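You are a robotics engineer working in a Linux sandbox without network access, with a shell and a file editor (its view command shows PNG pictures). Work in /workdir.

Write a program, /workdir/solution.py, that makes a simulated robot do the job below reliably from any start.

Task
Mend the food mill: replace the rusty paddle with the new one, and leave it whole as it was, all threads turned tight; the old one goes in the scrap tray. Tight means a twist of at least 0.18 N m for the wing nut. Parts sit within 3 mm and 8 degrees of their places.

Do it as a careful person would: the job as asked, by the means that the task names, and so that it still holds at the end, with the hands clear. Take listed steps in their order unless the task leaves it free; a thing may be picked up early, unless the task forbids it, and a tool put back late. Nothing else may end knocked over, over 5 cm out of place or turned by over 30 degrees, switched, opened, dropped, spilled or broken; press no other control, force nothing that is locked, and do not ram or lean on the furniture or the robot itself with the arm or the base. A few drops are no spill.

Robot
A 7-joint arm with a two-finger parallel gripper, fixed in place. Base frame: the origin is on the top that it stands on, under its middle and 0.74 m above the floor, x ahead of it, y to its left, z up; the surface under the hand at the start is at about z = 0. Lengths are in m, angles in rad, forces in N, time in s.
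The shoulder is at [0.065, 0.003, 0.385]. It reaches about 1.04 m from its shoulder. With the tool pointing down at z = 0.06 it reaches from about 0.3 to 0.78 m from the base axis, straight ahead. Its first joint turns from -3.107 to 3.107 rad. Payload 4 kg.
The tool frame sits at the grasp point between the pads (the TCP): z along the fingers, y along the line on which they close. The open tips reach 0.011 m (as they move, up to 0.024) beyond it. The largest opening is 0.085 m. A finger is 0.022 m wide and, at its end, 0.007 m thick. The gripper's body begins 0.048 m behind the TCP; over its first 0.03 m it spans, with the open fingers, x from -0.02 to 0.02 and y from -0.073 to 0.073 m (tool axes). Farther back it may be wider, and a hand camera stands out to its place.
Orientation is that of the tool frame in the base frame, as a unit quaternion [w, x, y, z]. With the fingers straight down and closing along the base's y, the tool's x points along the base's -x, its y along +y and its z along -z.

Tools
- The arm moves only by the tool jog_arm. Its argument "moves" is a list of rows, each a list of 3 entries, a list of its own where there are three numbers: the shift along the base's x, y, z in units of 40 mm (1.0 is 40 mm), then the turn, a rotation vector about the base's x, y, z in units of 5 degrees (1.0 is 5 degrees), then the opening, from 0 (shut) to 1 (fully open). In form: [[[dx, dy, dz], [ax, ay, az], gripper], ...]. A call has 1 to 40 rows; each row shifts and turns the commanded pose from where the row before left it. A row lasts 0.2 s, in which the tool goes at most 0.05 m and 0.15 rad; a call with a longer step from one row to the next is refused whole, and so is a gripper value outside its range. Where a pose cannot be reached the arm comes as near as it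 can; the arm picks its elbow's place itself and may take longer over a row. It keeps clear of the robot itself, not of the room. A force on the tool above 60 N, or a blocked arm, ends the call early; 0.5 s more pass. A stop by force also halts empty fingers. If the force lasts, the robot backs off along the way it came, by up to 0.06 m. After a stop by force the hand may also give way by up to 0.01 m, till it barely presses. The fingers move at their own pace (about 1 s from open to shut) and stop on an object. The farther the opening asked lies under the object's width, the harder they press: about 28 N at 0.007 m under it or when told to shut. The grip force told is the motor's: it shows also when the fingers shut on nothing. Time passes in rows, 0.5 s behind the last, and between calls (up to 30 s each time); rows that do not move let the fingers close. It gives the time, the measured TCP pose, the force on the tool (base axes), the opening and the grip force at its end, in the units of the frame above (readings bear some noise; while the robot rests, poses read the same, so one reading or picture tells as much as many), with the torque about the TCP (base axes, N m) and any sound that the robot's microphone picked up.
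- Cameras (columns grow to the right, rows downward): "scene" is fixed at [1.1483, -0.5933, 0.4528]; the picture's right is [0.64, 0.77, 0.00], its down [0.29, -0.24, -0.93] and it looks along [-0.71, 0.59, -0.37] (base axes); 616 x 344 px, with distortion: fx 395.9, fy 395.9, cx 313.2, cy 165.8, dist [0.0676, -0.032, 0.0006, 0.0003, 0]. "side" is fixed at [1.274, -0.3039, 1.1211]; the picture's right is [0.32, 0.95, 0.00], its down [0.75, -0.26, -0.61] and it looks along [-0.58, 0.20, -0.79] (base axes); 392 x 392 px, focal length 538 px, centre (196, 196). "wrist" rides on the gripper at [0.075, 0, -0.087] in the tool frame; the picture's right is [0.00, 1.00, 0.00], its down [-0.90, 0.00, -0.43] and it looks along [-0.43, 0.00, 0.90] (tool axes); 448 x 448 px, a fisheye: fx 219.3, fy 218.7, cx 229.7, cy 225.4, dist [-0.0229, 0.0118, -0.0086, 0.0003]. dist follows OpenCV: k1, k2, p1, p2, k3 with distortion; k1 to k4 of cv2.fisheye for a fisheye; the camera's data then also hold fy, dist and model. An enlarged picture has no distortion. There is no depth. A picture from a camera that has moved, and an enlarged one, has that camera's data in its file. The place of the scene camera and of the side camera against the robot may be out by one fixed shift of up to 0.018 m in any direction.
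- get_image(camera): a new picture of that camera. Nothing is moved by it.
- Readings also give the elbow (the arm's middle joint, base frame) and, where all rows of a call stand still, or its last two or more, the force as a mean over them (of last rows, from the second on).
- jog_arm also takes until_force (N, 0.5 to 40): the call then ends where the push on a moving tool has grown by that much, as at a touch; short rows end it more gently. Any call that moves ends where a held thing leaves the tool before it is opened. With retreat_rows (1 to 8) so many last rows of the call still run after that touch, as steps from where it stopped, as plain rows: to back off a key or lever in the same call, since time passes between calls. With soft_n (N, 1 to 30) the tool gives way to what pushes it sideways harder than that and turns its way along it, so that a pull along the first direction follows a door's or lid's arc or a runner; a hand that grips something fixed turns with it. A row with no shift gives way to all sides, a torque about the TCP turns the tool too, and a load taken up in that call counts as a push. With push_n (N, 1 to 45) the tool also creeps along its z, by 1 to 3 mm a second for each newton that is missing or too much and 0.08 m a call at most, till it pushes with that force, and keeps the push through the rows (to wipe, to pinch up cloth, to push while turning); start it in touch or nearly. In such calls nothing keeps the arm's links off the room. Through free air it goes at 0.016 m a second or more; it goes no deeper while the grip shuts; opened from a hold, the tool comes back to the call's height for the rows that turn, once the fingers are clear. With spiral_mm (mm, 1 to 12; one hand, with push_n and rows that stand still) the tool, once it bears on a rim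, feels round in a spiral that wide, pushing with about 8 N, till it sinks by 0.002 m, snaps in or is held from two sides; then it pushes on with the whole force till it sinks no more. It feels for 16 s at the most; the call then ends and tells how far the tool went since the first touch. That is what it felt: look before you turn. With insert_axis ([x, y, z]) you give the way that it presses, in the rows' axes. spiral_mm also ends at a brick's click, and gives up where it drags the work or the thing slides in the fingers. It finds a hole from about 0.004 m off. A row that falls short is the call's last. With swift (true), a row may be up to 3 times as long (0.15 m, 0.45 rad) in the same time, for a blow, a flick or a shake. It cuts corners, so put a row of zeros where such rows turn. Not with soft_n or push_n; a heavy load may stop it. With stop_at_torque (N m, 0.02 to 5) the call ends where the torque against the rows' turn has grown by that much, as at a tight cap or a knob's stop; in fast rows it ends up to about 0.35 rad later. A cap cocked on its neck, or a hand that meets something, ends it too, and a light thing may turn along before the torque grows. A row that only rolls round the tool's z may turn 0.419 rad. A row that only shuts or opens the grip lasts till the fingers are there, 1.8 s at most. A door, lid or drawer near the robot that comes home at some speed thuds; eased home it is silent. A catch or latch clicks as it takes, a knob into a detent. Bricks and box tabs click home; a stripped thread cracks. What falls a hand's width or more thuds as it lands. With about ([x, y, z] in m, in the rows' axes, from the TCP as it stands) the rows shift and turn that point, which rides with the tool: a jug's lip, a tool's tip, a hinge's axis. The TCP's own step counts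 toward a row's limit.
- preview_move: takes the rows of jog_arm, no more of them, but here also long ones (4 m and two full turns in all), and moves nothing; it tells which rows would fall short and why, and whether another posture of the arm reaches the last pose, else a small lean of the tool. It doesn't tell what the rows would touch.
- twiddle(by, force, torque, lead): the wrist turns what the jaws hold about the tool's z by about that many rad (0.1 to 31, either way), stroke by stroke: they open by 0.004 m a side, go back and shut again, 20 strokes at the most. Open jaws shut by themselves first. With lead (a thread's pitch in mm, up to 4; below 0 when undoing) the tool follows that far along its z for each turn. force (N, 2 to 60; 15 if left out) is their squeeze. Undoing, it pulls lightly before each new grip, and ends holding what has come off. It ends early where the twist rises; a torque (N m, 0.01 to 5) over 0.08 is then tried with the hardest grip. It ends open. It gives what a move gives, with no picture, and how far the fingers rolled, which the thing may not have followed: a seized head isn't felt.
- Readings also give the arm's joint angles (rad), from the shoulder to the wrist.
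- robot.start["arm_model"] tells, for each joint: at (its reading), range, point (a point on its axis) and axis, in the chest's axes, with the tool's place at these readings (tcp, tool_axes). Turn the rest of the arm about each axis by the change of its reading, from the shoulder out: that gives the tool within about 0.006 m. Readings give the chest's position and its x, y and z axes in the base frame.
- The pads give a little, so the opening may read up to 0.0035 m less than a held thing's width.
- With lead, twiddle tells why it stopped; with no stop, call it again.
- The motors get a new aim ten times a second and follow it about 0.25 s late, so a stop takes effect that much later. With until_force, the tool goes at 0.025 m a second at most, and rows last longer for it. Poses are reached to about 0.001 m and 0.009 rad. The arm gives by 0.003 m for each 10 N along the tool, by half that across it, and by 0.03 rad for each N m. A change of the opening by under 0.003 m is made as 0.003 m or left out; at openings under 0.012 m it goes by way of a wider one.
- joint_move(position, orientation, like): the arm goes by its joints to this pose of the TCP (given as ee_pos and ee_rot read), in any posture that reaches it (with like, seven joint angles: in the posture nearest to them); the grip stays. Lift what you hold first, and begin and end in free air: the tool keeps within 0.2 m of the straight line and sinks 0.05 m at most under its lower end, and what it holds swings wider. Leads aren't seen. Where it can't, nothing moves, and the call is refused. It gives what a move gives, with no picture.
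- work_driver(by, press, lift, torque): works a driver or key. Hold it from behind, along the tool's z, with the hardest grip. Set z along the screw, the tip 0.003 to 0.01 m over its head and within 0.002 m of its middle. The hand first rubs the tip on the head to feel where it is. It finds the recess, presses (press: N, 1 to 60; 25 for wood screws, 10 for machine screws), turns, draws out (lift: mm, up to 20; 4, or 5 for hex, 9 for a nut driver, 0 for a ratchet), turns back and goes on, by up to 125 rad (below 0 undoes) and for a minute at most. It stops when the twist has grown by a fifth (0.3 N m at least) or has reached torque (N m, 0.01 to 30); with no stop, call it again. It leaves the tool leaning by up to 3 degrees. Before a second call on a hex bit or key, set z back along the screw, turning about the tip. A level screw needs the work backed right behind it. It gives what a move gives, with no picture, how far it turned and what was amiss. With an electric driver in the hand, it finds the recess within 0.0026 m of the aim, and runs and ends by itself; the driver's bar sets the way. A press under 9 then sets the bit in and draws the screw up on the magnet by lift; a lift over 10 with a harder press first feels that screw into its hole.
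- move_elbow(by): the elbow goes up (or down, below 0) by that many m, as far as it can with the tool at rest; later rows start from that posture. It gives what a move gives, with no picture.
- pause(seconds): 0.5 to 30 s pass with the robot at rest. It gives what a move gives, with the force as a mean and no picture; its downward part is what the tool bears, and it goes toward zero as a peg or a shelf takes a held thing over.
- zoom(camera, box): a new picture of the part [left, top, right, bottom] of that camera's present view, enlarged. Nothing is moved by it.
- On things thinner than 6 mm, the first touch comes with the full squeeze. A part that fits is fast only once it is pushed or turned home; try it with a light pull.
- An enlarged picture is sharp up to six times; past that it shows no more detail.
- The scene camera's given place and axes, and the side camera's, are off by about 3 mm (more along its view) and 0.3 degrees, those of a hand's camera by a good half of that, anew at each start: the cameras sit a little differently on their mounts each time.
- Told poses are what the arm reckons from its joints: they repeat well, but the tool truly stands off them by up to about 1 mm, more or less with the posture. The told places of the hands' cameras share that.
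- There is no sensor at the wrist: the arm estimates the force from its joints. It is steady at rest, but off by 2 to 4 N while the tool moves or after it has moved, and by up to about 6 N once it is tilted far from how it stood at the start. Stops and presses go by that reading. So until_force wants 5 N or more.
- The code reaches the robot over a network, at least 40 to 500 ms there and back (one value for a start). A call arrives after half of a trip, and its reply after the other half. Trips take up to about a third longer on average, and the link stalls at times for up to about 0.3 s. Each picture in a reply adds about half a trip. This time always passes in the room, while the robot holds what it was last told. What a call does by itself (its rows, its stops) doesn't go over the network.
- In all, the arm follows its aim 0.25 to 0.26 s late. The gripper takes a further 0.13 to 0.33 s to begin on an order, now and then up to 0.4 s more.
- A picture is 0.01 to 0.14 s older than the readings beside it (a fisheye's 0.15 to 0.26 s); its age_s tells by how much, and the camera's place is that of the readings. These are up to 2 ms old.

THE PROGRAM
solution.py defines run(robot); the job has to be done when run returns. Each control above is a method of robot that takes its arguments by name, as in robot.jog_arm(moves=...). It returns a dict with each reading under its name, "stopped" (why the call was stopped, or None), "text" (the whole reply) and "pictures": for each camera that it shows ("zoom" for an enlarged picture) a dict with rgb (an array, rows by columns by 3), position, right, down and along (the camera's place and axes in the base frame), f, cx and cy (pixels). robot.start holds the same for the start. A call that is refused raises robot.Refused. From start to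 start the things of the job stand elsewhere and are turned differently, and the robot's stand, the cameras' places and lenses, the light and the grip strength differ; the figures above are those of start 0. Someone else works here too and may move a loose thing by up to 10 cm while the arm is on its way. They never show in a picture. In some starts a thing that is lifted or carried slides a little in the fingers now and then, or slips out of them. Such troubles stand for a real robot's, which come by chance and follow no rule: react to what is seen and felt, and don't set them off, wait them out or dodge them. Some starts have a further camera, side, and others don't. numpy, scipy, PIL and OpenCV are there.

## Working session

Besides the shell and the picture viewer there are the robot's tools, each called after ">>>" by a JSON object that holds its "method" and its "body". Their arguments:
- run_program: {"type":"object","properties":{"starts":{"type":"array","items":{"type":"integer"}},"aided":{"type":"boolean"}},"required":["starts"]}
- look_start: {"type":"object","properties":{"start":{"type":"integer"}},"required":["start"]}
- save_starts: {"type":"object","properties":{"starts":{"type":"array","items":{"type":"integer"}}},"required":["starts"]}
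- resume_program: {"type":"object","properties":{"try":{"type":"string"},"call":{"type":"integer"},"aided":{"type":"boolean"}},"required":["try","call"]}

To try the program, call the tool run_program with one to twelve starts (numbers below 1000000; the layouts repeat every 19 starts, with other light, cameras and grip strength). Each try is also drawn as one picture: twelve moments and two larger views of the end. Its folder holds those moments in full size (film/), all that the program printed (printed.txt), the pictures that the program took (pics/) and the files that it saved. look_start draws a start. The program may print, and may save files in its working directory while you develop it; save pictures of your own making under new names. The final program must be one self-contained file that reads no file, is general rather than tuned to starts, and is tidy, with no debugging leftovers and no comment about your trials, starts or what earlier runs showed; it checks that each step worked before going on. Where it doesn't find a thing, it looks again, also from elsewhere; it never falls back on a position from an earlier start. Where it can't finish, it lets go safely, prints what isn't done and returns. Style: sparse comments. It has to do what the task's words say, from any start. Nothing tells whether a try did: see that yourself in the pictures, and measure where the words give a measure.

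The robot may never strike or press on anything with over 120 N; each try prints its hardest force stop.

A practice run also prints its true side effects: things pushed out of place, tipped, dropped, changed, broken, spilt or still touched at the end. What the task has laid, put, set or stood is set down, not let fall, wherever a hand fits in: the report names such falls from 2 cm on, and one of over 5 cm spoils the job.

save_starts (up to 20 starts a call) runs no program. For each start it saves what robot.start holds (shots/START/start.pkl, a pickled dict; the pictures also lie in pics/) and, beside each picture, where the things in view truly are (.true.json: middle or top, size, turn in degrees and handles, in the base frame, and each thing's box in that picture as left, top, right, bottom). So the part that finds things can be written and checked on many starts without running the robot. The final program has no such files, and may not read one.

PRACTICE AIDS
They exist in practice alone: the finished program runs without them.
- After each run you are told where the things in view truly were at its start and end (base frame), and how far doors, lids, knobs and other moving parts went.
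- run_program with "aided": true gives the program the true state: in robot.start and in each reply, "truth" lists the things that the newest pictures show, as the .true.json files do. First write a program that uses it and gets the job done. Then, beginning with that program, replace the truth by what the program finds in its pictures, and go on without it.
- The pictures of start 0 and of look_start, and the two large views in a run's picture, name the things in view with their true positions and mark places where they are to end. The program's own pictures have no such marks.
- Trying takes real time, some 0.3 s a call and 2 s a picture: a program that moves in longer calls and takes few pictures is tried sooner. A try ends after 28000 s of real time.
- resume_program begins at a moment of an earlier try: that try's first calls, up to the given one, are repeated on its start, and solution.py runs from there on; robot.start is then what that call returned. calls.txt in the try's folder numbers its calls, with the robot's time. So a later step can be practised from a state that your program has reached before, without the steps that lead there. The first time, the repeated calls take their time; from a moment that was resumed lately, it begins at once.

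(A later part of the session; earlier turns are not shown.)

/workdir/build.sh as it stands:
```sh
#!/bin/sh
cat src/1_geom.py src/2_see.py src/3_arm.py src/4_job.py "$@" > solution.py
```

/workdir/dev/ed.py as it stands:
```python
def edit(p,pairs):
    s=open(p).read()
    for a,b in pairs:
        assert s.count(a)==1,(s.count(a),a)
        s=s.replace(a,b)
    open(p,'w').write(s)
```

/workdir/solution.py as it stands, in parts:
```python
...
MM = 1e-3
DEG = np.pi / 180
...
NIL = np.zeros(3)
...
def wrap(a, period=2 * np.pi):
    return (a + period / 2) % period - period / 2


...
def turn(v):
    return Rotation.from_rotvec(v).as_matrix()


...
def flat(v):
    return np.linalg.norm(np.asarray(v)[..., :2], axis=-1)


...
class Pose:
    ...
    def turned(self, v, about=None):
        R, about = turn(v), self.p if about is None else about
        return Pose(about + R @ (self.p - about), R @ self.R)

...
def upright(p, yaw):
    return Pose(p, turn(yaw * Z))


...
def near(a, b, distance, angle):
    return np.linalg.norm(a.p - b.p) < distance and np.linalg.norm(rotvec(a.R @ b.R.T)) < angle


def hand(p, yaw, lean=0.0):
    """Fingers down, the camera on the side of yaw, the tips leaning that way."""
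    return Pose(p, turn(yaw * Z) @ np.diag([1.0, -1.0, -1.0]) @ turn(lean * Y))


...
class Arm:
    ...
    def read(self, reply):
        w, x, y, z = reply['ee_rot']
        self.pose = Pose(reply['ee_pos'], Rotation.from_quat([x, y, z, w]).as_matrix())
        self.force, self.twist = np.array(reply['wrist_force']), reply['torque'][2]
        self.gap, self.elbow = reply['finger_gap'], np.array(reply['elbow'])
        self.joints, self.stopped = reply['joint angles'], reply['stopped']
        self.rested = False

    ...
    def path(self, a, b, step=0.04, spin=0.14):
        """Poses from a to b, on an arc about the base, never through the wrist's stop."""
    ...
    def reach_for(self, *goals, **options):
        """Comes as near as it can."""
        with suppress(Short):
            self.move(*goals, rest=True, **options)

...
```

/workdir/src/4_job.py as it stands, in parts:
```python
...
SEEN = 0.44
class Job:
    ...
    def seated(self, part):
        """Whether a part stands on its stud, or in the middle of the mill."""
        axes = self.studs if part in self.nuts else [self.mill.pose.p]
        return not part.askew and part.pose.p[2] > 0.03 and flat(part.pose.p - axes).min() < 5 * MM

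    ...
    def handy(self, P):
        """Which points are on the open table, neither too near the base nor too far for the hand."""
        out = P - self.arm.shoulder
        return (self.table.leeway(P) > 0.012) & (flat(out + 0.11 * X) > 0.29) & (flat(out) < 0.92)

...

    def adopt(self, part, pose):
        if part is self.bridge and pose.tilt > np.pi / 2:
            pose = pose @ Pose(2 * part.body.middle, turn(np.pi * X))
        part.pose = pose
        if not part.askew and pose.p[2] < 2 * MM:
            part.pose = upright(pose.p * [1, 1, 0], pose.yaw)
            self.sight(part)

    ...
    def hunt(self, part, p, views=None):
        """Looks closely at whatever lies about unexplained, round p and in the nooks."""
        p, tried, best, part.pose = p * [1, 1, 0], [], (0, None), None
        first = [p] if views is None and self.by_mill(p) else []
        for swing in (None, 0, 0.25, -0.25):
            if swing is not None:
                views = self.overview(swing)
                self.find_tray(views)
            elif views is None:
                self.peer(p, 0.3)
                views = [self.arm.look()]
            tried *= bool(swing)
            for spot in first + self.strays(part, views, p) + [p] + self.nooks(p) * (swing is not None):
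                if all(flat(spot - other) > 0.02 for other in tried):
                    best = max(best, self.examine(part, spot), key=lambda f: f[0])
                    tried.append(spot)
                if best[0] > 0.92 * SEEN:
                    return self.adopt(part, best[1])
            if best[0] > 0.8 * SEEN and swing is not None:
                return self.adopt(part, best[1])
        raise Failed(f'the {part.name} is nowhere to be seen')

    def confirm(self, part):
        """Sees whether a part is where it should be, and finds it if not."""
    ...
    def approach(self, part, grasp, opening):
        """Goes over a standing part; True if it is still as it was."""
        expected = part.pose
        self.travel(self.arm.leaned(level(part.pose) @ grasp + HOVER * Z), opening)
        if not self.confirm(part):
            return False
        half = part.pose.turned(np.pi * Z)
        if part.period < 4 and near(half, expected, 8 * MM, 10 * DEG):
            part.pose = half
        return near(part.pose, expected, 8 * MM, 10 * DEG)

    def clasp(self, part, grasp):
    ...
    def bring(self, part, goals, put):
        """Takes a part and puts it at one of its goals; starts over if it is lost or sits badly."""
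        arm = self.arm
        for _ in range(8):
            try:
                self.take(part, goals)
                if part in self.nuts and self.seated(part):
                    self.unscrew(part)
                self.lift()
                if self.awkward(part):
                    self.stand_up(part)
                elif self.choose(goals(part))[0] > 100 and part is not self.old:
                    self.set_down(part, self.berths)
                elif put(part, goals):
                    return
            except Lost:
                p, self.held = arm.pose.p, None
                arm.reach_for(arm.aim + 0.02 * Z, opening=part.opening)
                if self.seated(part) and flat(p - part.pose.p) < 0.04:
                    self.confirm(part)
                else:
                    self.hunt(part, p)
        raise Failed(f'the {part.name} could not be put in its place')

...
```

>>> {"method": "run_program", "body": {"starts": [0,4,10,11,12,13,14,17]}}

```text
start 0: the program ran to its end; ended at 1315 s after 696 calls; force stops 0; side effects: none; picture: runs/028_start0/film.png
truly, at the start (base frame, m): new paddle middle [0.462, 0.11, 0.042], turned -90.0 degrees; red bridge middle [0.537, -0.099, 0.103], turned 135.0 degrees; mill crank middle [0.545, -0.07, 0.135], turned 75.0 degrees; wing nut middle [0.607, -0.168, 0.118], turned 135.0 degrees; wing nut middle [0.468, -0.03, 0.118], turned 135.0 degrees; rusty paddle middle [0.537, -0.099, 0.086], turned 75.0 degrees; scrap top [0.66, -0.236, 0.004], turned -37.0 degrees
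truly, at the end (base frame, m): new paddle middle [0.537, -0.099, 0.086], turned 75.0 degrees; red bridge middle [0.537, -0.1, 0.103], turned 135.0 degrees; mill crank middle [0.544, -0.07, 0.135], turned 75.0 degrees; wing nut middle [0.607, -0.168, 0.118], turned -65.0 degrees; wing nut middle [0.468, -0.03, 0.118], turned -84.0 degrees; rusty paddle middle [0.657, -0.236, 0.046], turned 45.0 degrees; scrap top [0.66, -0.236, 0.004], turned -37.0 degrees; scrap tray middle [0.66, -0.236, 0.011], turned -37.0 degrees; leaflet middle [0.361, -0.335, 0.133], turned 127.0 degrees
The mill is mended.

start 4: the program ran to its end; ended at 1173 s after 644 calls; force stops 0; side effects: none; picture: runs/028_start4/film.png
truly, at the start (base frame, m): new paddle middle [0.647, 0.329, 0.042], turned 51.0 degrees; red bridge middle [0.537, 0.099, 0.103], turned 45.0 degrees; mill crank middle [0.566, 0.091, 0.135], turned -15.0 degrees; wing nut middle [0.468, 0.03, 0.118], turned 45.0 degrees; wing nut middle [0.607, 0.168, 0.118], turned 45.0 degrees; rusty paddle middle [0.537, 0.099, 0.086], turned -15.0 degrees; scrap top [0.409, -0.024, 0.004], turned 75.0 degrees; leaflet middle [0.305, 0.345, 0.133], turned 64.0 degrees; scrap tray middle [0.409, -0.024, 0.011], turned 75.0 degrees
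truly, at the end (base frame, m): new paddle middle [0.537, 0.098, 0.086], turned -15.0 degrees; red bridge middle [0.538, 0.099, 0.103], turned 45.0 degrees; mill crank middle [0.566, 0.091, 0.135], turned -15.0 degrees; wing nut middle [0.468, 0.03, 0.118], turned 86.0 degrees; wing nut middle [0.607, 0.168, 0.118], turned -74.0 degrees; rusty paddle middle [0.408, -0.029, 0.046], turned -30.0 degrees; scrap top [0.409, -0.024, 0.004], turned 75.0 degrees; scrap tray middle [0.409, -0.024, 0.011], turned 75.0 degrees; leaflet middle [0.305, 0.345, 0.133], turned 64.0 degrees
The mill is mended.

start 10: the program ran to its end; ended at 3922 s after 1802 calls; force stops 0; side effects: none; picture: runs/028_start10/film.png
truly, at the start (base frame, m): new paddle middle [0.662, 0.485, 0.042], turned 48.0 degrees; red bridge middle [0.467, 0.382, 0.103], turned 45.0 degrees; mill crank middle [0.495, 0.374, 0.135], turned -15.0 degrees; wing nut middle [0.397, 0.312, 0.118], turned 45.0 degrees; wing nut middle [0.536, 0.451, 0.118], turned 45.0 degrees; rusty paddle middle [0.467, 0.382, 0.086], turned -15.0 degrees; scrap top [0.375, 0.228, 0.004], turned 125.0 degrees; scrap tray middle [0.375, 0.228, 0.011], turned 125.0 degrees
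truly, at the end (base frame, m): new paddle middle [0.459, 0.025, 0.042], turned -60.0 degrees; red bridge middle [0.123, 0.387, 0.005], turned 150.0 degrees; mill crank middle [0.158, 0.228, 0.024], turned -150.0 degrees; wing nut middle [0.639, 0.218, 0.01], turned 180.0 degrees; wing nut middle [0.556, 0.158, 0.01], turned -180.0 degrees; rusty paddle middle [0.375, 0.232, 0.046], turned -30.0 degrees; scrap top [0.375, 0.228, 0.004], turned 125.0 degrees
Trouble with the crank on: the crank is nowhere to be seen.
Trouble with missing parts out of the bowl: the crank is nowhere to be seen.
Trouble with missing parts out of the bowl: the crank is nowhere to be seen.
Trouble with missing parts out of the bowl: the crank is nowhere to be seen.
Trouble with missing parts out of the bowl: the crank is nowhere to be seen.
Trouble with missing parts out of the bowl: the crank is nowhere to be seen.
Not done: missing parts out of the bowl, the new paddle in, the bridge on, the first wing nut tight, the second wing nut tight, the crank on, a last look at the scrap tray.

start 11: the program ran to its end; ended at 1157 s after 634 calls; force stops 0; side effects: none; picture: runs/028_start11/film.png
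truly, at the start (base frame, m): new paddle middle [0.248, -0.282, 0.042], turned 180.0 degrees; red bridge middle [0.21, -0.45, 0.103], turned 90.0 degrees; mill crank middle [0.236, -0.435, 0.135], turned 30.0 degrees; wing nut middle [0.21, -0.548, 0.118], turned 90.0 degrees; wing nut middle [0.21, -0.352, 0.118], turned 90.0 degrees; rusty paddle middle [0.21, -0.45, 0.086], turned 30.0 degrees; scrap top [0.238, -0.619, 0.004], turned 128.0 degrees; leaflet middle [-0.061, -0.448, 0.133], turned 92.0 degrees
truly, at the end (base frame, m): new paddle middle [0.211, -0.45, 0.086], turned 30.0 degrees; red bridge middle [0.211, -0.45, 0.103], turned -90.0 degrees; mill crank middle [0.236, -0.435, 0.135], turned 30.0 degrees; wing nut middle [0.21, -0.548, 0.118], turned 32.0 degrees; wing nut middle [0.21, -0.352, 0.118], turned 57.0 degrees; rusty paddle middle [0.237, -0.627, 0.046], turned 30.0 degrees; scrap top [0.238, -0.619, 0.004], turned 128.0 degrees; scrap tray middle [0.238, -0.619, 0.011], turned 128.0 degrees; leaflet middle [-0.061, -0.448, 0.133], turned 92.0 degrees
The mill is mended.

start 12: the program ran to its end; ended at 1314 s after 714 calls; force stops 0; side effects: none; picture: runs/028_start12/film.png
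truly, at the start (base frame, m): new paddle middle [0.284, 0.264, 0.042], turned 103.0 degrees; red bridge middle [0.6, 0.26, 0.103], turned 180.0 degrees; mill crank middle [0.585, 0.285, 0.135], turned 120.0 degrees; wing nut middle [0.698, 0.26, 0.118], turned 180.0 degrees; wing nut middle [0.502, 0.26, 0.118], turned 180.0 degrees; rusty paddle middle [0.6, 0.26, 0.086], turned 120.0 degrees; scrap top [0.78, 0.214, 0.004], turned -133.0 degrees; leaflet middle [0.643, -0.044, 0.133], turned 172.0 degrees
truly, at the end (base frame, m): new paddle middle [0.6, 0.26, 0.086], turned 121.0 degrees; red bridge middle [0.6, 0.259, 0.103], turned -180.0 degrees; mill crank middle [0.585, 0.285, 0.135], turned 121.0 degrees; wing nut middle [0.698, 0.26, 0.118], turned -39.0 degrees; wing nut middle [0.502, 0.26, 0.118], turned -54.0 degrees; rusty paddle middle [0.781, 0.211, 0.046], turned 106.0 degrees; scrap top [0.78, 0.214, 0.004], turned -133.0 degrees; scrap tray middle [0.78, 0.214, 0.011], turned -133.0 degrees; leaflet middle [0.645, -0.048, 0.133], turned 172.0 degrees
The mill is mended.

start 13: the program ran to its end; ended at 1261 s after 620 calls; force stops 0; side effects: none; picture: runs/028_start13/film.png
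truly, at the start (base frame, m): new paddle middle [0.038, 0.823, 0.042], turned 167.0 degrees; red bridge middle [0.16, 0.6, 0.103], turned 90.0 degrees; mill crank middle [0.185, 0.615, 0.135], turned 30.0 degrees; wing nut middle [0.16, 0.502, 0.118], turned 90.0 degrees; wing nut middle [0.16, 0.698, 0.118], turned 90.0 degrees; rusty paddle middle [0.16, 0.6, 0.086], turned 30.0 degrees; scrap top [0.195, 0.41, 0.004], turned -133.0 degrees; leaflet middle [-0.129, 0.49, 0.133], turned 102.0 degrees; scrap tray middle [0.195, 0.41, 0.011], turned -133.0 degrees
truly, at the end (base frame, m): new paddle middle [0.16, 0.6, 0.086], turned 30.0 degrees; red bridge middle [0.16, 0.599, 0.103], turned 90.0 degrees; mill crank middle [0.186, 0.615, 0.135], turned 30.0 degrees; wing nut middle [0.16, 0.502, 0.118], turned -179.0 degrees; wing nut middle [0.16, 0.698, 0.118], turned -161.0 degrees; rusty paddle middle [0.19, 0.411, 0.046], turned 30.0 degrees; scrap top [0.195, 0.41, 0.004], turned -133.0 degrees; scrap tray middle [0.195, 0.41, 0.011], turned -133.0 degrees; leaflet middle [-0.129, 0.49, 0.133], turned 102.0 degrees
The mill is mended.

start 14: the program ran to its end; ended at 1165 s after 638 calls; force stops 0; side effects: none; picture: runs/028_start14/film.png
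truly, at the start (base frame, m): new paddle middle [0.403, 0.159, 0.042], turned -35.0 degrees; red bridge middle [0.537, -0.099, 0.103], turned 135.0 degrees; mill crank middle [0.545, -0.07, 0.135], turned 75.0 degrees; wing nut middle [0.607, -0.168, 0.118], turned 135.0 degrees; wing nut middle [0.468, -0.03, 0.118], turned 135.0 degrees; rusty paddle middle [0.537, -0.099, 0.086], turned 75.0 degrees; scrap top [0.636, -0.194, 0.004], turned -180.0 degrees; scrap tray middle [0.636, -0.194, 0.011], turned -180.0 degrees
truly, at the end (base frame, m): new paddle middle [0.537, -0.099, 0.086], turned 75.0 degrees; red bridge middle [0.537, -0.099, 0.103], turned 135.0 degrees; mill crank middle [0.545, -0.07, 0.135], turned 75.0 degrees; wing nut middle [0.607, -0.168, 0.118], turned -54.0 degrees; wing nut middle [0.468, -0.03, 0.118], turned -46.0 degrees; rusty paddle middle [0.655, -0.214, 0.046], turned 75.0 degrees; scrap top [0.636, -0.194, 0.004], turned -180.0 degrees; scrap tray middle [0.636, -0.194, 0.011], turned -180.0 degrees; leaflet middle [0.375, -0.4, 0.133], turned 131.0 degrees
The mill is mended.

start 17: the program ran to its end; ended at 1217 s after 624 calls; force stops 0; side effects: none; picture: runs/028_start17/film.png
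truly, at the start (base frame, m): new paddle middle [0.416, 0.049, 0.042], turned -151.0 degrees; red bridge middle [0.537, -0.24, 0.103], turned 135.0 degrees; mill crank middle [0.545, -0.212, 0.135], turned 75.0 degrees; wing nut middle [0.607, -0.31, 0.118], turned 135.0 degrees; wing nut middle [0.468, -0.171, 0.118], turned 135.0 degrees; rusty paddle middle [0.537, -0.24, 0.086], turned 75.0 degrees; scrap top [0.721, -0.424, 0.004], turned 135.0 degrees
truly, at the end (base frame, m): new paddle middle [0.538, -0.24, 0.086], turned 74.0 degrees; red bridge middle [0.537, -0.24, 0.103], turned 135.0 degrees; mill crank middle [0.547, -0.212, 0.135], turned 74.0 degrees; wing nut middle [0.607, -0.31, 0.118], turned -117.0 degrees; wing nut middle [0.468, -0.171, 0.118], turned -95.0 degrees; rusty paddle middle [0.72, -0.423, 0.046], turned 75.0 degrees; scrap top [0.721, -0.424, 0.004], turned 135.0 degrees; scrap tray middle [0.721, -0.424, 0.011], turned 135.0 degrees; leaflet middle [0.402, -0.482, 0.133], turned 142.0 degrees
The mill is mended.
```

```bash
cd /workdir; for s in 0 4 10 11 12 13 14 17; do echo "== $s"; grep "SHIFT\|UNFOLD\|! \|REFUSED" runs/028_start$s/log.txt | cut -c1-130 | head -12; done; grep -n "bring crank" -A28 runs/028_start10/log.txt | sed -n 30,75p | cut -c1-190
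```

```text
== 0
[   0    0.0] > UNFOLD [ 2.07 -0.7   1.37  1.76  0.69  1.56  2.37]
[  45   95.1] ! set_down Lost it slipped out of the fingers
[  94  215.2] > SHIFT crank (324.5,73.5,0.3 y180.0 t0.1) 275
[ 203  394.4] > SHIFT first wing nut (275.8,170.2,0.1 y-149.7 t0.0) 275
[ 309  577.8] > SHIFT second wing nut (324.0,-11.1,0.2 y149.8 t0.0) 264
[ 317  590.2] ! lift Lost it slipped out of the fingers
== 4
[  53   97.2] > SHIFT crank (278.0,-162.6,0.2 y-150.2 t0.2) 272
[ 145  255.5] ! set_down Lost it slipped out of the fingers
== 10
[  50   99.2] > SHIFT crank (183.0,241.9,0.2 y-150.2 t0.0) 271
[ 152  277.5] > SHIFT first wing nut (325.7,37.7,0.2 y150.3 t0.1) 268
[ 252  452.1] > SHIFT second wing nut (326.4,-58.7,0.3 y-149.7 t0.2) 273
[ 734 1472.5] ! hunt Failed the crank is nowhere to be seen
[ 734 1472.5] ! take Failed the crank is nowhere to be seen
[ 734 1472.5] ! bring Failed the crank is nowhere to be seen
[1153 2308.1] ! hunt Failed the crank is nowhere to be seen
[1153 2308.1] ! take Failed the crank is nowhere to be seen
[1153 2308.1] ! bring Failed the crank is nowhere to be seen
[1311 2699.4] ! hunt Failed the crank is nowhere to be seen
[1311 2699.4] ! take Failed the crank is nowhere to be seen
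[1311 2699.4] ! bring Failed the crank is nowhere to be seen
== 11
[  50   94.1] > SHIFT crank (299.4,-132.6,0.2 y149.6 t0.0) 274
[ 152  261.1] > SHIFT first wing nut (155.0,-253.5,0.2 y0.9 t0.1) 271
[ 251  430.2] > SHIFT second wing nut (261.6,-181.1,0.2 y31.1 t0.1) 271
[ 270  461.1] > SHIFT bridge (323.9,-60.3,0.1 y149.6 t0.0) 271
== 12
[  51   96.6] > SHIFT crank (304.6,118.7,-0.0 y179.7 t0.1) 272
[ 155  277.9] > SHIFT first wing nut (136.2,262.9,0.2 y-120.1 t0.1) 274
[ 266  461.6] > SHIFT second wing nut (327.4,23.5,0.2 y-180.0 t0.1) 268
[ 459  821.3] > UNFOLD [ 0.02  0.76 -0.13  2.45  2.82  0.39 -2.93]
[ 484  876.0] ! screw Lost it slipped out of the fingers
[ 660 1203.5] ! fit Lost it slipped out of the fingers
== 13
[  51  105.2] > SHIFT crank (223.9,219.1,0.4 y-0.4 t0.5) 274
[ 151  307.4] > SHIFT first wing nut (295.6,134.9,0.2 y-179.3 t0.1) 272
[ 262  506.4] > SHIFT second wing nut (115.2,267.4,0.1 y-119.4 t0.1) 273
[ 469  922.3] > UNFOLD [ 0.37 -0.4  -0.77  2.3  -0.3   1.16  0.58]
== 14
[  55  100.1] > SHIFT crank (324.3,50.6,0.2 y-179.8 t0.1) 269
[ 153  266.2] > SHIFT first wing nut (323.6,-33.2,0.3 y150.5 t0.2) 266
[ 249  431.7] > UNFOLD [ 0.43  0.88 -0.42  2.42  1.91  0.35 -1.71]
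[ 258  452.8] > SHIFT second wing nut (263.7,182.8,0.3 y-150.2 t0.2) 274
[ 309  531.3] ! fit Lost it slipped out of the fingers
== 17
[   0    0.0] > UNFOLD [ 2.23 -0.84  1.34  1.61  0.82  1.72  2.29]
[  56  109.1] > SHIFT crank (313.4,-104.6,0.2 y119.7 t0.1) 274
[ 165  296.2] > SHIFT first wing nut (253.7,-188.6,0.1 y120.7 t0.1) 270
[ 262  476.5] > UNFOLD [ 0.15  0.88 -0.45  2.42  1.83  0.36 -1.9 ]
[ 271  498.6] > SHIFT second wing nut (302.2,122.6,0.1 y-179.7 t0.1) 272
--
524:[ 569 1047.3] > bring crank
525-[ 569 1047.3] > take crank
526-[ 569 1047.3]   plan ('(24.0,0.0,26.0 y180.0 t180.0)', 53)
527-[ 571 1051.9]   match CRANK 0.02 (224.2,325.0,0.1 y164.8 t0.0) pic 130
528-[ 573 1055.5]   match CRANK 0.03 (214.2,310.1,0.2 y-114.2 t0.0) pic 131
529-[ 573 1055.5] > hunt crank
530-[ 581 1066.9]   discover CRANK_BODY [0.66 0.65 0.65 0.65] (182.6,242.2,0.7 y-150.1 t0.6) tint [ 0.24  0.03 -0.27] near [166. 234.   0.] pics [133, 134, 135]
531-[ 587 1085.1]   discover CRANK_BODY [0. 0. 0. 0.] (158.3,29.6,61.9 y-113.6 t98.8) tint [ 0.24  0.03 -0.27] near [246.  79.   0.] pics [136, 137, 138]
532-[ 593 1103.2]   discover CRANK_BODY [0.21 0.21 0.21 0.2 ] (538.6,-53.6,10.1 y-134.8 t89.3) tint [ 0.24  0.03 -0.27] near [527. -40.   0.] pics [139, 140, 141]
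533-[ 599 1120.6]   discover CRANK_BODY [0.09 0.02 0.01 0.01] (317.4,303.5,29.6 y-144.2 t64.6) tint [ 0.24  0.03 -0.27] near [226. 327.   0.] pics [142, 143, 144]
534-[ 606 1137.8]   match TRAY 0.72 (374.7,231.0,0.0 y35.5 t0.1) pic 145
535-[ 606 1137.8]   match TRAY 0.79 (375.2,232.0,-0.0 y35.5 t0.0) pic 146
536-[ 606 1137.8]   match TRAY 0.74 (379.0,226.9,0.0 y35.5 t0.1) pic 147
537-[ 612 1149.7]   discover CRANK_BODY [0.63 0.63 0.63 0.63] (182.8,242.2,1.6 y-150.1 t0.6) tint [ 0.24  0.03 -0.27] near [165. 235.   0.] pics [148, 149, 150]
538-[ 618 1166.1]   discover CRANK_BODY [0.09 0.02 0.02 0.02] (320.3,305.4,29.8 y-144.2 t64.7) tint [ 0.24  0.03 -0.27] near [226. 327.   0.] pics [151, 152, 153]
539-[ 624 1182.4]   discover CRANK_BODY [0.14 0.14 0.11 0.11] (284.1,258.3,27.8 y28.2 t115.0) tint [ 0.24  0.03 -0.27] near [336. 239.   0.] pics [154, 155, 156]
540-[ 630 1198.3]   discover CRANK_BODY [0.19 0.18 0.18 0.18] (327.0,302.0,10.2 y34.5 t75.9) tint [ 0.24  0.03 -0.27] near [370. 356.   0.] pics [157, 158, 159]
541-[ 636 1214.0]   discover CRANK_BODY [0.16 0.16 0.15 0.06] (371.0,322.0,24.5 y-139.2 t105.1) tint [ 0.24  0.03 -0.27] near [382. 271.   0.] pics [160, 161, 162]
542-[ 642 1229.6]   discover CRANK_BODY [0.06 0.06 0.06 0.05] (415.9,162.5,27.2 y-144.7 t109.3) tint [ 0.24  0.03 -0.27] near [369. 193.  -0.] pics [163, 164, 165]
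543-[ 648 1245.6]   discover CRANK_BODY [0.09 0.06 0.02 0.02] (461.8,381.3,114.6 y-134.5 t164.4) tint [ 0.24  0.03 -0.27] near [427. 382.   0.] pics [166, 167, 168]
544-[ 654 1261.3]   discover CRANK_BODY [0.02 0.02 0.01 0.01] (436.5,437.3,58.4 y6.5 t65.2) tint [ 0.24  0.03 -0.27] near [396. 452.   0.] pics [169, 170, 171]
545-[ 660 1279.2]   discover CRANK_BODY [0.03 0.03 0.03 0.03] (415.5,160.4,29.8 y-144.4 t99.3) tint [ 0.24  0.03 -0.27] near [415. 225.  -0.] pics [172, 173, 174]
546-[ 666 1294.5]   discover CRANK_BODY [0.09 0.04 0.03 0.03] (433.7,174.4,28.4 y-144.6 t104.0) tint [ 0.24  0.03 -0.27] near [441. 285.   0.] pics [175, 176, 177]
547-[ 672 1310.8]   discover CRANK_BODY [0.14 0.09 0.04 0.02] (446.3,277.8,92.1 y-60.7 t84.5) tint [ 0.24  0.03 -0.27] near [466. 341.   0.] pics [178, 179, 180]
548-[ 678 1326.6]   discover CRANK_BODY [0.03 0.03 0.02 0.02] (417.6,388.2,56.0 y45.9 t169.9) tint [ 0.24  0.03 -0.27] near [467. 421.   0.] pics [181, 182, 183]
549-[ 684 1342.4]   discover CRANK_BODY [0.06 0.04 0.01 0.01] (417.9,329.7,98.0 y43.2 t26.6) tint [ 0.24  0.03 -0.27] near [491. 406.   0.] pics [184, 185, 186]
550-[ 690 1357.9]   discover CRANK_BODY [0.02 0.02 0.02 0.01] (508.4,423.3,118.5 y-135.3 t169.0) tint [ 0.24  0.03 -0.27] near [507. 381.   0.] pics [187, 188, 189]
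551-[ 696 1374.4]   discover CRANK_BODY [0.07 0.04 0.03 0.02] (481.2,400.5,113.5 y37.6 t36.8) tint [ 0.24  0.03 -0.27] near [492. 478.   0.] pics [190, 191, 192]
552-[ 702 1392.4]   discover CRANK_BODY [0.05 0.04 0.04 0.02] (475.5,230.0,31.4 y129.5 t108.4) tint [ 0.24  0.03 -0.27] near [537. 311.   0.] pics [193, 194, 195]
--
793:[ 991 1904.0] > bring crank
794-[ 991 1904.0] > take crank
795-[ 991 1904.0] > hunt crank
796-[ 999 1916.1]   discover CRANK_BODY [0.16 0.12 0.09 0.09] (481.9,287.1,101.7 y166.6 t151.8) tint [ 0.24  0.03 -0.27] near [467. 381.   0.] pics [260, 261, 262]
797-[1005 1933.5]   discover CRANK_BODY [0.64 0.64 0.63 0.63] (182.7,242.2,1.5 y-150.2 t0.6) tint [ 0.24  0.03 -0.27] near [165. 234.   0.] pics [263, 264, 265]
798-[1012 1950.6]   match TRAY 0.75 (375.1,231.1,0.0 y35.5 t0.1) pic 266
799-[1012 1950.6]   match TRAY 0.80 (375.5,231.4,-0.0 y35.6 t0.0) pic 267
800-[1012 1950.6]   match TRAY 0.72 (378.8,227.2,0.0 y35.7 t0.1) pic 268
801-[1018 1960.7]   discover CRANK_BODY [0.16 0.16 0.15 0.12] (483.1,287.1,101.6 y166.5 t150.0) tint [ 0.24  0.03 -0.27] near [467. 381.   0.] pics [269, 270, 271]
802-[1024 1978.4]   discover CRANK_BODY [0.62 0.62 0.62 0.62] (182.7,242.3,1.0 y-150.0 t0.7) tint [ 0.24  0.03 -0.27] near [164. 235.   0.] pics [272, 273, 274]
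803-[1030 1995.6]   discover CRANK_BODY [0.01 0.   0.   0.  ] (446.1,462.5,115.6 y179.1 t95.8) tint [ 0.24  0.03 -0.27] near [467. 421.   0.] pics [275, 276, 277]
804-[1036 2010.6]   discover CRANK_BODY [0.19 0.17 0.14 0.12] (388.4,335.9,101.3 y-55.3 t1.8) tint [ 0.24  0.03 -0.27] near [427. 382.   0.] pics [278, 279, 280]
805-[1042 2025.8]   discover CRANK_BODY [0.13 0.09 0.07 0.03] (422.6,297.1,105.1 y-57.4 t154.6) tint [ 0.24  0.03 -0.27] near [466. 341.   0.] pics [281, 282, 283]
806-[1048 2041.5]   discover CRANK_BODY [0.01 0.   0.   0.  ] (562.3,372.8,16.6 y-110.7 t95.8) tint [ 0.24  0.03 -0.27] near [507. 381.   0.] pics [284, 285, 286]
807-[1054 2057.4]   discover CRANK_BODY [0.01 0.   0.   0.  ] (488.5,299.6,152.2 y36.3 t88.4) tint [ 0.24  0.03 -0.27] near [563. 407.   0.] pics [287, 288, 289]
```

```bash
cd /workdir && python - <<'E'
import sys; sys.path.insert(0,'dev')
from ed import edit
edit('src/4_job.py',[
('''(flat(out + 0.11 * X) > 0.29)''','''(flat(out + 0.16 * X) > 0.26)'''),
('''"""Which points are on the open table, neither too near the base nor too far for the hand."""''',
 '''"""Which points are on the open table, neither on the robot's stand nor too far for the hand."""'''),
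('''    def adopt(self, part, pose):
        if part is self.bridge and pose.tilt > np.pi / 2:
            pose = pose @ Pose(2 * part.body.middle, turn(np.pi * X))
        part.pose = pose
''','''    def adopt(self, part, pose, was):
        """The bridge looks the same either way up and round; it is taken to lie most nearly as it did."""
        if part is self.bridge and pose.tilt > np.pi / 2:
            pose = pose @ Pose(2 * part.body.middle, turn(np.pi * X))
        if part is self.bridge and was and abs(wrap(pose.yaw - was.yaw)) > np.pi / 2:
            pose = pose @ upright(NIL, np.pi)
        part.pose = pose
'''),
('''        p, tried, best, part.pose = p * [1, 1, 0], [], (0, None), None
''','''        p, tried, best = p * [1, 1, 0], [], (0, None)
        was, part.pose = part.pose, None
'''),
('''                    return self.adopt(part, best[1])
            if best[0] > 0.8 * SEEN and swing is not None:
                return self.adopt(part, best[1])''','''                    return self.adopt(part, best[1], was)
            if best[0] > 0.8 * SEEN and swing is not None:
                return self.adopt(part, best[1], was)'''),
('''        if not self.confirm(part):
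            return False
        half = part.pose.turned(np.pi * Z)
        if part.period < 4 and near(half, expected, 8 * MM, 10 * DEG):
            part.pose = half
        return near(part.pose, expected, 8 * MM, 10 * DEG)
''','''        return self.confirm(part) and near(part.pose, expected, 8 * MM, 10 * DEG)
'''),
('''                p, self.held = arm.pose.p, None
                arm.reach_for(arm.aim + 0.02 * Z, opening=part.opening)
                if self.seated(part) and flat(p - part.pose.p) < 0.04:
                    self.confirm(part)
                else:
                    self.hunt(part, p)
''','''                last, self.held = arm.pose @ self.hold if self.held else part.pose, None
                arm.reach_for(arm.aim + 0.02 * Z, opening=part.opening)
                if self.seated(part) and flat(last.p - part.pose.p) < 0.04:
                    self.confirm(part)
                else:
                    part.pose = last
                    self.hunt(part, last @ part.body.middle)
'''),
])
E
cat > dev/lint.py <<'E'
import ast,sys,re,collections
src=open('/workdir/solution.py').read(); tree=ast.parse(src)
words=collections.Counter(re.findall(r'[A-Za-z_]\w*',re.sub(r'"""[\s\S]*?"""|#.*','',src)))
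for n in ast.walk(tree):
    if isinstance(n,(ast.FunctionDef,ast.ClassDef)) and words[n.name]<2 and not n.name.startswith('__'): print('unused def',n.name)
    if isinstance(n,ast.FunctionDef):
        st={x.id for x in ast.walk(n) if isinstance(x,ast.Name) and isinstance(x.ctx,ast.Store)}|{a.arg for a in n.args.args}
        ld={x.id for x in ast.walk(n) if isinstance(x,ast.Name) and isinstance(x.ctx,ast.Load)}
        if st-ld-{'_','self'}: print('unused local',n.name,st-ld-{'_','self'})
    if isinstance(n,ast.Attribute) and isinstance(n.ctx,ast.Store) and words[n.attr]<2: print('unused attr',n.attr)
for n in tree.body:
    if isinstance(n,ast.Assign):
        for x in ast.walk(n):
            if isinstance(x,ast.Name) and isinstance(x.ctx,ast.Store) and words[x.id]<2: print('unused global',x.id)
    if isinstance(n,(ast.Import,ast.ImportFrom)):
        for a in n.names:
            if words[a.asname or a.name]<2: print('unused import',a.name)
import builtins
defined={x.id for x in ast.walk(tree) if isinstance(x,ast.Name) and isinstance(x.ctx,ast.Store)}|{x.name for x in ast.walk(tree) if isinstance(x,(ast.FunctionDef,ast.ClassDef,ast.ExceptHandler))}|{x.arg for x in ast.walk(tree) if isinstance(x,ast.arg)}|{a.asname or a.name for x in ast.walk(tree) if isinstance(x,(ast.Import,ast.ImportFrom)) for a in x.names}
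print('undefined',{x.id for x in ast.walk(tree) if isinstance(x,ast.Name)}-defined-set(dir(builtins)))
print('long',[(i+1,len(l)) for i,l in enumerate(src.split('\n')) if len(l)>118], 'lines',src.count('\n'))
E
./build.sh && python dev/lint.py; ./build.sh dev/hooks.py; mkdir -p old/src_029 && cp src/*.py old/src_029/
```

```text
unused local tray_spots {'part'}
undefined set()
long [(906, 119)] lines 1770
```

>>> {"method": "run_program", "body": {"starts": [52,53,54,55,56,57,58,59,60,61,62,67]}}

```text
start 52: the program ran to its end; ended at 1148 s after 576 calls; force stops 0; side effects: none; picture: runs/029_start52/film.png
truly, at the start (base frame, m): new paddle middle [0.403, 0.159, 0.042], turned -35.0 degrees; red bridge middle [0.537, -0.099, 0.103], turned 135.0 degrees; mill crank middle [0.545, -0.07, 0.135], turned 75.0 degrees; wing nut middle [0.607, -0.168, 0.118], turned 135.0 degrees; wing nut middle [0.468, -0.03, 0.118], turned 135.0 degrees; rusty paddle middle [0.537, -0.099, 0.086], turned 75.0 degrees; scrap top [0.636, -0.194, 0.004], turned -180.0 degrees; leaflet middle [0.375, -0.4, 0.133], turned 131.0 degrees; scrap tray middle [0.636, -0.194, 0.011], turned -180.0 degrees
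truly, at the end (base frame, m): new paddle middle [0.537, -0.099, 0.086], turned 75.0 degrees; red bridge middle [0.538, -0.099, 0.103], turned 135.0 degrees; mill crank middle [0.544, -0.07, 0.135], turned 75.0 degrees; wing nut middle [0.607, -0.168, 0.118], turned -90.0 degrees; wing nut middle [0.468, -0.03, 0.118], turned -65.0 degrees; rusty paddle middle [0.655, -0.216, 0.046], turned 75.0 degrees; scrap top [0.636, -0.194, 0.004], turned -180.0 degrees; scrap tray middle [0.636, -0.194, 0.011], turned -180.0 degrees; leaflet middle [0.375, -0.4, 0.133], turned 131.0 degrees
The mill is mended.

start 53: the program ran to its end; ended at 1263 s after 627 calls; force stops 0; side effects: none; picture: runs/029_start53/film.png
truly, at the start (base frame, m): new paddle middle [0.476, 0.134, 0.042], turned 127.0 degrees; red bridge middle [0.537, -0.099, 0.103], turned 135.0 degrees; mill crank middle [0.545, -0.07, 0.135], turned 75.0 degrees; wing nut middle [0.607, -0.168, 0.118], turned 135.0 degrees; wing nut middle [0.468, -0.03, 0.118], turned 135.0 degrees; rusty paddle middle [0.537, -0.099, 0.086], turned 75.0 degrees; scrap top [0.682, -0.217, 0.004], turned -58.0 degrees; leaflet middle [0.358, -0.23, 0.133], turned 137.0 degrees; scrap tray middle [0.682, -0.217, 0.011], turned -58.0 degrees
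truly, at the end (base frame, m): new paddle middle [0.537, -0.098, 0.086], turned 75.0 degrees; red bridge middle [0.537, -0.099, 0.103], turned 135.0 degrees; mill crank middle [0.544, -0.07, 0.135], turned 75.0 degrees; wing nut middle [0.607, -0.168, 0.118], turned -97.0 degrees; wing nut middle [0.468, -0.03, 0.118], turned -63.0 degrees; rusty paddle middle [0.682, -0.22, 0.046], turned 75.0 degrees; scrap top [0.682, -0.217, 0.004], turned -58.0 degrees; scrap tray middle [0.682, -0.217, 0.011], turned -58.0 degrees; leaflet middle [0.358, -0.23, 0.133], turned 137.0 degrees
The mill is mended.

start 54: the program ran to its end; ended at 1036 s after 573 calls; force stops 0; side effects: none; picture: runs/029_start54/film.png
truly, at the start (base frame, m): new paddle middle [0.325, 0.528, 0.042], turned -24.0 degrees; red bridge middle [0.45, 0.31, 0.103], turned 180.0 degrees; mill crank middle [0.435, 0.336, 0.135], turned 120.0 degrees; wing nut middle [0.548, 0.31, 0.118], turned 180.0 degrees; wing nut middle [0.352, 0.31, 0.118], turned 180.0 degrees; rusty paddle middle [0.45, 0.31, 0.086], turned 120.0 degrees; scrap top [0.71, 0.31, 0.004], turned 180.0 degrees; leaflet middle [0.581, -0.029, 0.133], turned -174.0 degrees
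truly, at the end (base frame, m): new paddle middle [0.451, 0.31, 0.086], turned 120.0 degrees; red bridge middle [0.45, 0.31, 0.103], turned -180.0 degrees; mill crank middle [0.436, 0.336, 0.134], turned 120.0 degrees; wing nut middle [0.548, 0.31, 0.118], turned -23.0 degrees; wing nut middle [0.352, 0.31, 0.118], turned -10.0 degrees; rusty paddle middle [0.709, 0.309, 0.046], turned 106.0 degrees; scrap top [0.71, 0.31, 0.004], turned 180.0 degrees; scrap tray middle [0.71, 0.31, 0.011], turned 180.0 degrees; leaflet middle [0.581, -0.029, 0.133], turned -174.0 degrees
The mill is mended.

start 55: the program ran to its end; ended at 1331 s after 615 calls; force stops 0; side effects: none; picture: runs/029_start55/film.png
truly, at the start (base frame, m): new paddle middle [0.416, 0.049, 0.042], turned -151.0 degrees; red bridge middle [0.537, -0.24, 0.103], turned 135.0 degrees; mill crank middle [0.545, -0.212, 0.135], turned 75.0 degrees; wing nut middle [0.607, -0.31, 0.118], turned 135.0 degrees; wing nut middle [0.468, -0.171, 0.118], turned 135.0 degrees; rusty paddle middle [0.537, -0.24, 0.086], turned 75.0 degrees; scrap top [0.721, -0.424, 0.004], turned 135.0 degrees; leaflet middle [0.402, -0.482, 0.133], turned 142.0 degrees
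truly, at the end (base frame, m): new paddle middle [0.538, -0.241, 0.086], turned 76.0 degrees; red bridge middle [0.538, -0.241, 0.103], turned 135.0 degrees; mill crank middle [0.545, -0.212, 0.135], turned 76.0 degrees; wing nut middle [0.607, -0.31, 0.118], turned -105.0 degrees; wing nut middle [0.468, -0.171, 0.118], turned -90.0 degrees; rusty paddle middle [0.72, -0.425, 0.046], turned 75.0 degrees; scrap top [0.721, -0.424, 0.004], turned 135.0 degrees; scrap tray middle [0.721, -0.424, 0.011], turned 135.0 degrees; leaflet middle [0.402, -0.482, 0.133], turned 142.0 degrees
The mill is mended.

start 56: the program ran to its end; ended at 1135 s after 591 calls; force stops 0; side effects: none; picture: runs/029_start56/film.png
truly, at the start (base frame, m): new paddle middle [0.502, 0.641, 0.042], turned 47.0 degrees; red bridge middle [0.325, 0.523, 0.103], turned 45.0 degrees; mill crank middle [0.354, 0.516, 0.135], turned -15.0 degrees; wing nut middle [0.256, 0.454, 0.118], turned 45.0 degrees; wing nut middle [0.395, 0.592, 0.118], turned 45.0 degrees; rusty paddle middle [0.325, 0.523, 0.086], turned -15.0 degrees; scrap top [0.186, 0.406, 0.004], turned 111.0 degrees; scrap tray middle [0.186, 0.406, 0.011], turned 111.0 degrees; leaflet middle [0.119, 0.769, 0.133], turned 58.0 degrees
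truly, at the end (base frame, m): new paddle middle [0.325, 0.523, 0.086], turned -15.0 degrees; red bridge middle [0.325, 0.523, 0.103], turned 45.0 degrees; mill crank middle [0.354, 0.515, 0.135], turned -15.0 degrees; wing nut middle [0.256, 0.454, 0.118], turned -174.0 degrees; wing nut middle [0.395, 0.592, 0.118], turned -170.0 degrees; rusty paddle middle [0.182, 0.41, 0.046], turned 0.0 degrees; scrap top [0.186, 0.406, 0.004], turned 111.0 degrees; scrap tray middle [0.186, 0.406, 0.011], turned 111.0 degrees
The mill is mended.

start 57: the program ran to its end; ended at 1043 s after 592 calls; force stops 0; side effects: none; picture: runs/029_start57/film.png
truly, at the start (base frame, m): new paddle middle [0.462, 0.11, 0.042], turned -90.0 degrees; red bridge middle [0.537, -0.099, 0.103], turned 135.0 degrees; mill crank middle [0.545, -0.07, 0.135], turned 75.0 degrees; wing nut middle [0.607, -0.168, 0.118], turned 135.0 degrees; wing nut middle [0.468, -0.03, 0.118], turned 135.0 degrees; rusty paddle middle [0.537, -0.099, 0.086], turned 75.0 degrees; scrap top [0.66, -0.236, 0.004], turned -37.0 degrees
truly, at the end (base frame, m): new paddle middle [0.538, -0.099, 0.086], turned 75.0 degrees; red bridge middle [0.537, -0.1, 0.103], turned 135.0 degrees; mill crank middle [0.546, -0.071, 0.135], turned 75.0 degrees; wing nut middle [0.607, -0.168, 0.118], turned -109.0 degrees; wing nut middle [0.468, -0.03, 0.118], turned -96.0 degrees; rusty paddle middle [0.658, -0.238, 0.046], turned 75.0 degrees; scrap top [0.66, -0.236, 0.004], turned -37.0 degrees; scrap tray middle [0.66, -0.236, 0.011], turned -37.0 degrees; leaflet middle [0.361, -0.335, 0.133], turned 127.0 degrees
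The mill is mended.

start 58: the program ran to its end; ended at 1216 s after 594 calls; force stops 0; side effects: none; picture: runs/029_start58/film.png
truly, at the start (base frame, m): new paddle middle [0.38, -0.017, 0.042], turned 162.0 degrees; red bridge middle [0.573, -0.205, 0.103], turned 135.0 degrees; mill crank middle [0.58, -0.176, 0.135], turned 75.0 degrees; wing nut middle [0.642, -0.274, 0.118], turned 135.0 degrees; wing nut middle [0.503, -0.136, 0.118], turned 135.0 degrees; rusty paddle middle [0.573, -0.205, 0.086], turned 75.0 degrees; scrap top [0.682, -0.331, 0.004], turned -31.0 degrees
truly, at the end (base frame, m): new paddle middle [0.572, -0.205, 0.086], turned 76.0 degrees; red bridge middle [0.573, -0.205, 0.103], turned 135.0 degrees; mill crank middle [0.579, -0.176, 0.135], turned 76.0 degrees; wing nut middle [0.642, -0.274, 0.118], turned -105.0 degrees; wing nut middle [0.503, -0.136, 0.118], turned -79.0 degrees; rusty paddle middle [0.685, -0.344, 0.046], turned 0.0 degrees; scrap top [0.682, -0.331, 0.004], turned -31.0 degrees; scrap tray middle [0.682, -0.331, 0.011], turned -31.0 degrees; leaflet middle [0.371, -0.502, 0.133], turned 132.0 degrees
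The mill is mended.

start 59: the program ran to its end; ended at 1162 s after 604 calls; force stops 0; side effects: none; picture: runs/029_start59/film.png
truly, at the start (base frame, m): new paddle middle [0.385, 0.113, 0.042], turned 160.0 degrees; red bridge middle [0.573, -0.064, 0.103], turned 135.0 degrees; mill crank middle [0.58, -0.035, 0.135], turned 75.0 degrees; wing nut middle [0.642, -0.133, 0.118], turned 135.0 degrees; wing nut middle [0.503, 0.006, 0.118], turned 135.0 degrees; rusty paddle middle [0.573, -0.064, 0.086], turned 75.0 degrees; scrap top [0.757, -0.247, 0.004], turned 135.0 degrees
truly, at the end (base frame, m): new paddle middle [0.573, -0.063, 0.086], turned 75.0 degrees; red bridge middle [0.573, -0.064, 0.103], turned 135.0 degrees; mill crank middle [0.58, -0.034, 0.135], turned 75.0 degrees; wing nut middle [0.642, -0.133, 0.118], turned -91.0 degrees; wing nut middle [0.503, 0.006, 0.118], turned -38.0 degrees; rusty paddle middle [0.756, -0.247, 0.046], turned 45.0 degrees; scrap top [0.757, -0.247, 0.004], turned 135.0 degrees; scrap tray middle [0.757, -0.247, 0.011], turned 135.0 degrees; leaflet middle [0.431, -0.362, 0.133], turned 151.0 degrees
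The mill is mended.

start 60: the program ran to its end; ended at 1019 s after 560 calls; force stops 0; side effects: none; picture: runs/029_start60/film.png
truly, at the start (base frame, m): new paddle middle [0.395, 0.128, 0.042], turned 20.0 degrees; red bridge middle [0.502, -0.134, 0.103], turned 135.0 degrees; mill crank middle [0.51, -0.106, 0.135], turned 75.0 degrees; wing nut middle [0.571, -0.204, 0.118], turned 135.0 degrees; wing nut middle [0.433, -0.065, 0.118], turned 135.0 degrees; rusty paddle middle [0.502, -0.134, 0.086], turned 75.0 degrees; scrap top [0.648, -0.26, 0.004], turned -154.0 degrees; leaflet middle [0.27, -0.369, 0.133], turned 124.0 degrees
truly, at the end (base frame, m): new paddle middle [0.502, -0.134, 0.086], turned 75.0 degrees; red bridge middle [0.502, -0.134, 0.103], turned 135.0 degrees; mill crank middle [0.511, -0.105, 0.134], turned 75.0 degrees; wing nut middle [0.571, -0.204, 0.118], turned -97.0 degrees; wing nut middle [0.433, -0.065, 0.118], turned -70.0 degrees; rusty paddle middle [0.646, -0.259, 0.046], turned 60.0 degrees; scrap top [0.648, -0.26, 0.004], turned -154.0 degrees; scrap tray middle [0.648, -0.26, 0.011], turned -154.0 degrees; leaflet middle [0.27, -0.369, 0.133], turned 124.0 degrees
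The mill is mended.

start 61: the program ran to its end; ended at 1359 s after 644 calls; force stops 0; side effects: none; picture: runs/029_start61/film.png
truly, at the start (base frame, m): new paddle middle [0.647, 0.329, 0.042], turned 51.0 degrees; red bridge middle [0.537, 0.099, 0.103], turned 45.0 degrees; mill crank middle [0.566, 0.091, 0.135], turned -15.0 degrees; wing nut middle [0.468, 0.03, 0.118], turned 45.0 degrees; wing nut middle [0.607, 0.168, 0.118], turned 45.0 degrees; rusty paddle middle [0.537, 0.099, 0.086], turned -15.0 degrees; scrap top [0.409, -0.024, 0.004], turned 75.0 degrees; leaflet middle [0.305, 0.345, 0.133], turned 64.0 degrees
truly, at the end (base frame, m): new paddle middle [0.538, 0.099, 0.086], turned -15.0 degrees; red bridge middle [0.538, 0.099, 0.103], turned 45.0 degrees; mill crank middle [0.567, 0.092, 0.134], turned -15.0 degrees; wing nut middle [0.468, 0.03, 0.118], turned 63.0 degrees; wing nut middle [0.607, 0.168, 0.118], turned 117.0 degrees; rusty paddle middle [0.409, -0.028, 0.046], turned -45.0 degrees; scrap top [0.409, -0.024, 0.004], turned 75.0 degrees; scrap tray middle [0.409, -0.024, 0.011], turned 75.0 degrees; leaflet middle [0.305, 0.345, 0.133], turned 64.0 degrees
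The mill is mended.

start 62: the program ran to its end; ended at 1317 s after 621 calls; force stops 0; side effects: none; picture: runs/029_start62/film.png
truly, at the start (base frame, m): new paddle middle [0.54, 0.064, 0.042], turned -70.0 degrees; red bridge middle [0.573, -0.134, 0.103], turned 135.0 degrees; mill crank middle [0.58, -0.106, 0.135], turned 75.0 degrees; wing nut middle [0.642, -0.204, 0.118], turned 135.0 degrees; wing nut middle [0.503, -0.065, 0.118], turned 135.0 degrees; rusty paddle middle [0.573, -0.134, 0.086], turned 75.0 degrees; scrap top [0.757, -0.318, 0.004], turned 135.0 degrees
truly, at the end (base frame, m): new paddle middle [0.573, -0.135, 0.086], turned 74.0 degrees; red bridge middle [0.573, -0.135, 0.103], turned 135.0 degrees; mill crank middle [0.581, -0.106, 0.135], turned 74.0 degrees; wing nut middle [0.642, -0.204, 0.118], turned -94.0 degrees; wing nut middle [0.503, -0.065, 0.118], turned -101.0 degrees; rusty paddle middle [0.756, -0.318, 0.046], turned 60.0 degrees; scrap top [0.757, -0.318, 0.004], turned 135.0 degrees; scrap tray middle [0.757, -0.318, 0.011], turned 135.0 degrees; leaflet middle [0.357, -0.376, 0.133], turned 137.0 degrees
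The mill is mended.

start 67: the program ran to its end; ended at 1051 s after 585 calls; force stops 0; side effects: none; picture: runs/029_start67/film.png
truly, at the start (base frame, m): new paddle middle [0.662, 0.485, 0.042], turned 48.0 degrees; red bridge middle [0.467, 0.382, 0.103], turned 45.0 degrees; mill crank middle [0.495, 0.374, 0.135], turned -15.0 degrees; wing nut middle [0.397, 0.312, 0.118], turned 45.0 degrees; wing nut middle [0.536, 0.451, 0.118], turned 45.0 degrees; rusty paddle middle [0.467, 0.382, 0.086], turned -15.0 degrees; scrap top [0.375, 0.228, 0.004], turned 125.0 degrees; scrap tray middle [0.375, 0.228, 0.011], turned 125.0 degrees
truly, at the end (base frame, m): new paddle middle [0.467, 0.382, 0.086], turned -15.0 degrees; red bridge middle [0.467, 0.381, 0.103], turned 45.0 degrees; mill crank middle [0.495, 0.375, 0.134], turned -15.0 degrees; wing nut middle [0.397, 0.312, 0.118], turned 147.0 degrees; wing nut middle [0.536, 0.451, 0.118], turned 158.0 degrees; rusty paddle middle [0.375, 0.231, 0.046], turned -29.0 degrees; scrap top [0.375, 0.228, 0.004], turned 125.0 degrees; scrap tray middle [0.375, 0.228, 0.011], turned 125.0 degrees
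The mill is mended.
```

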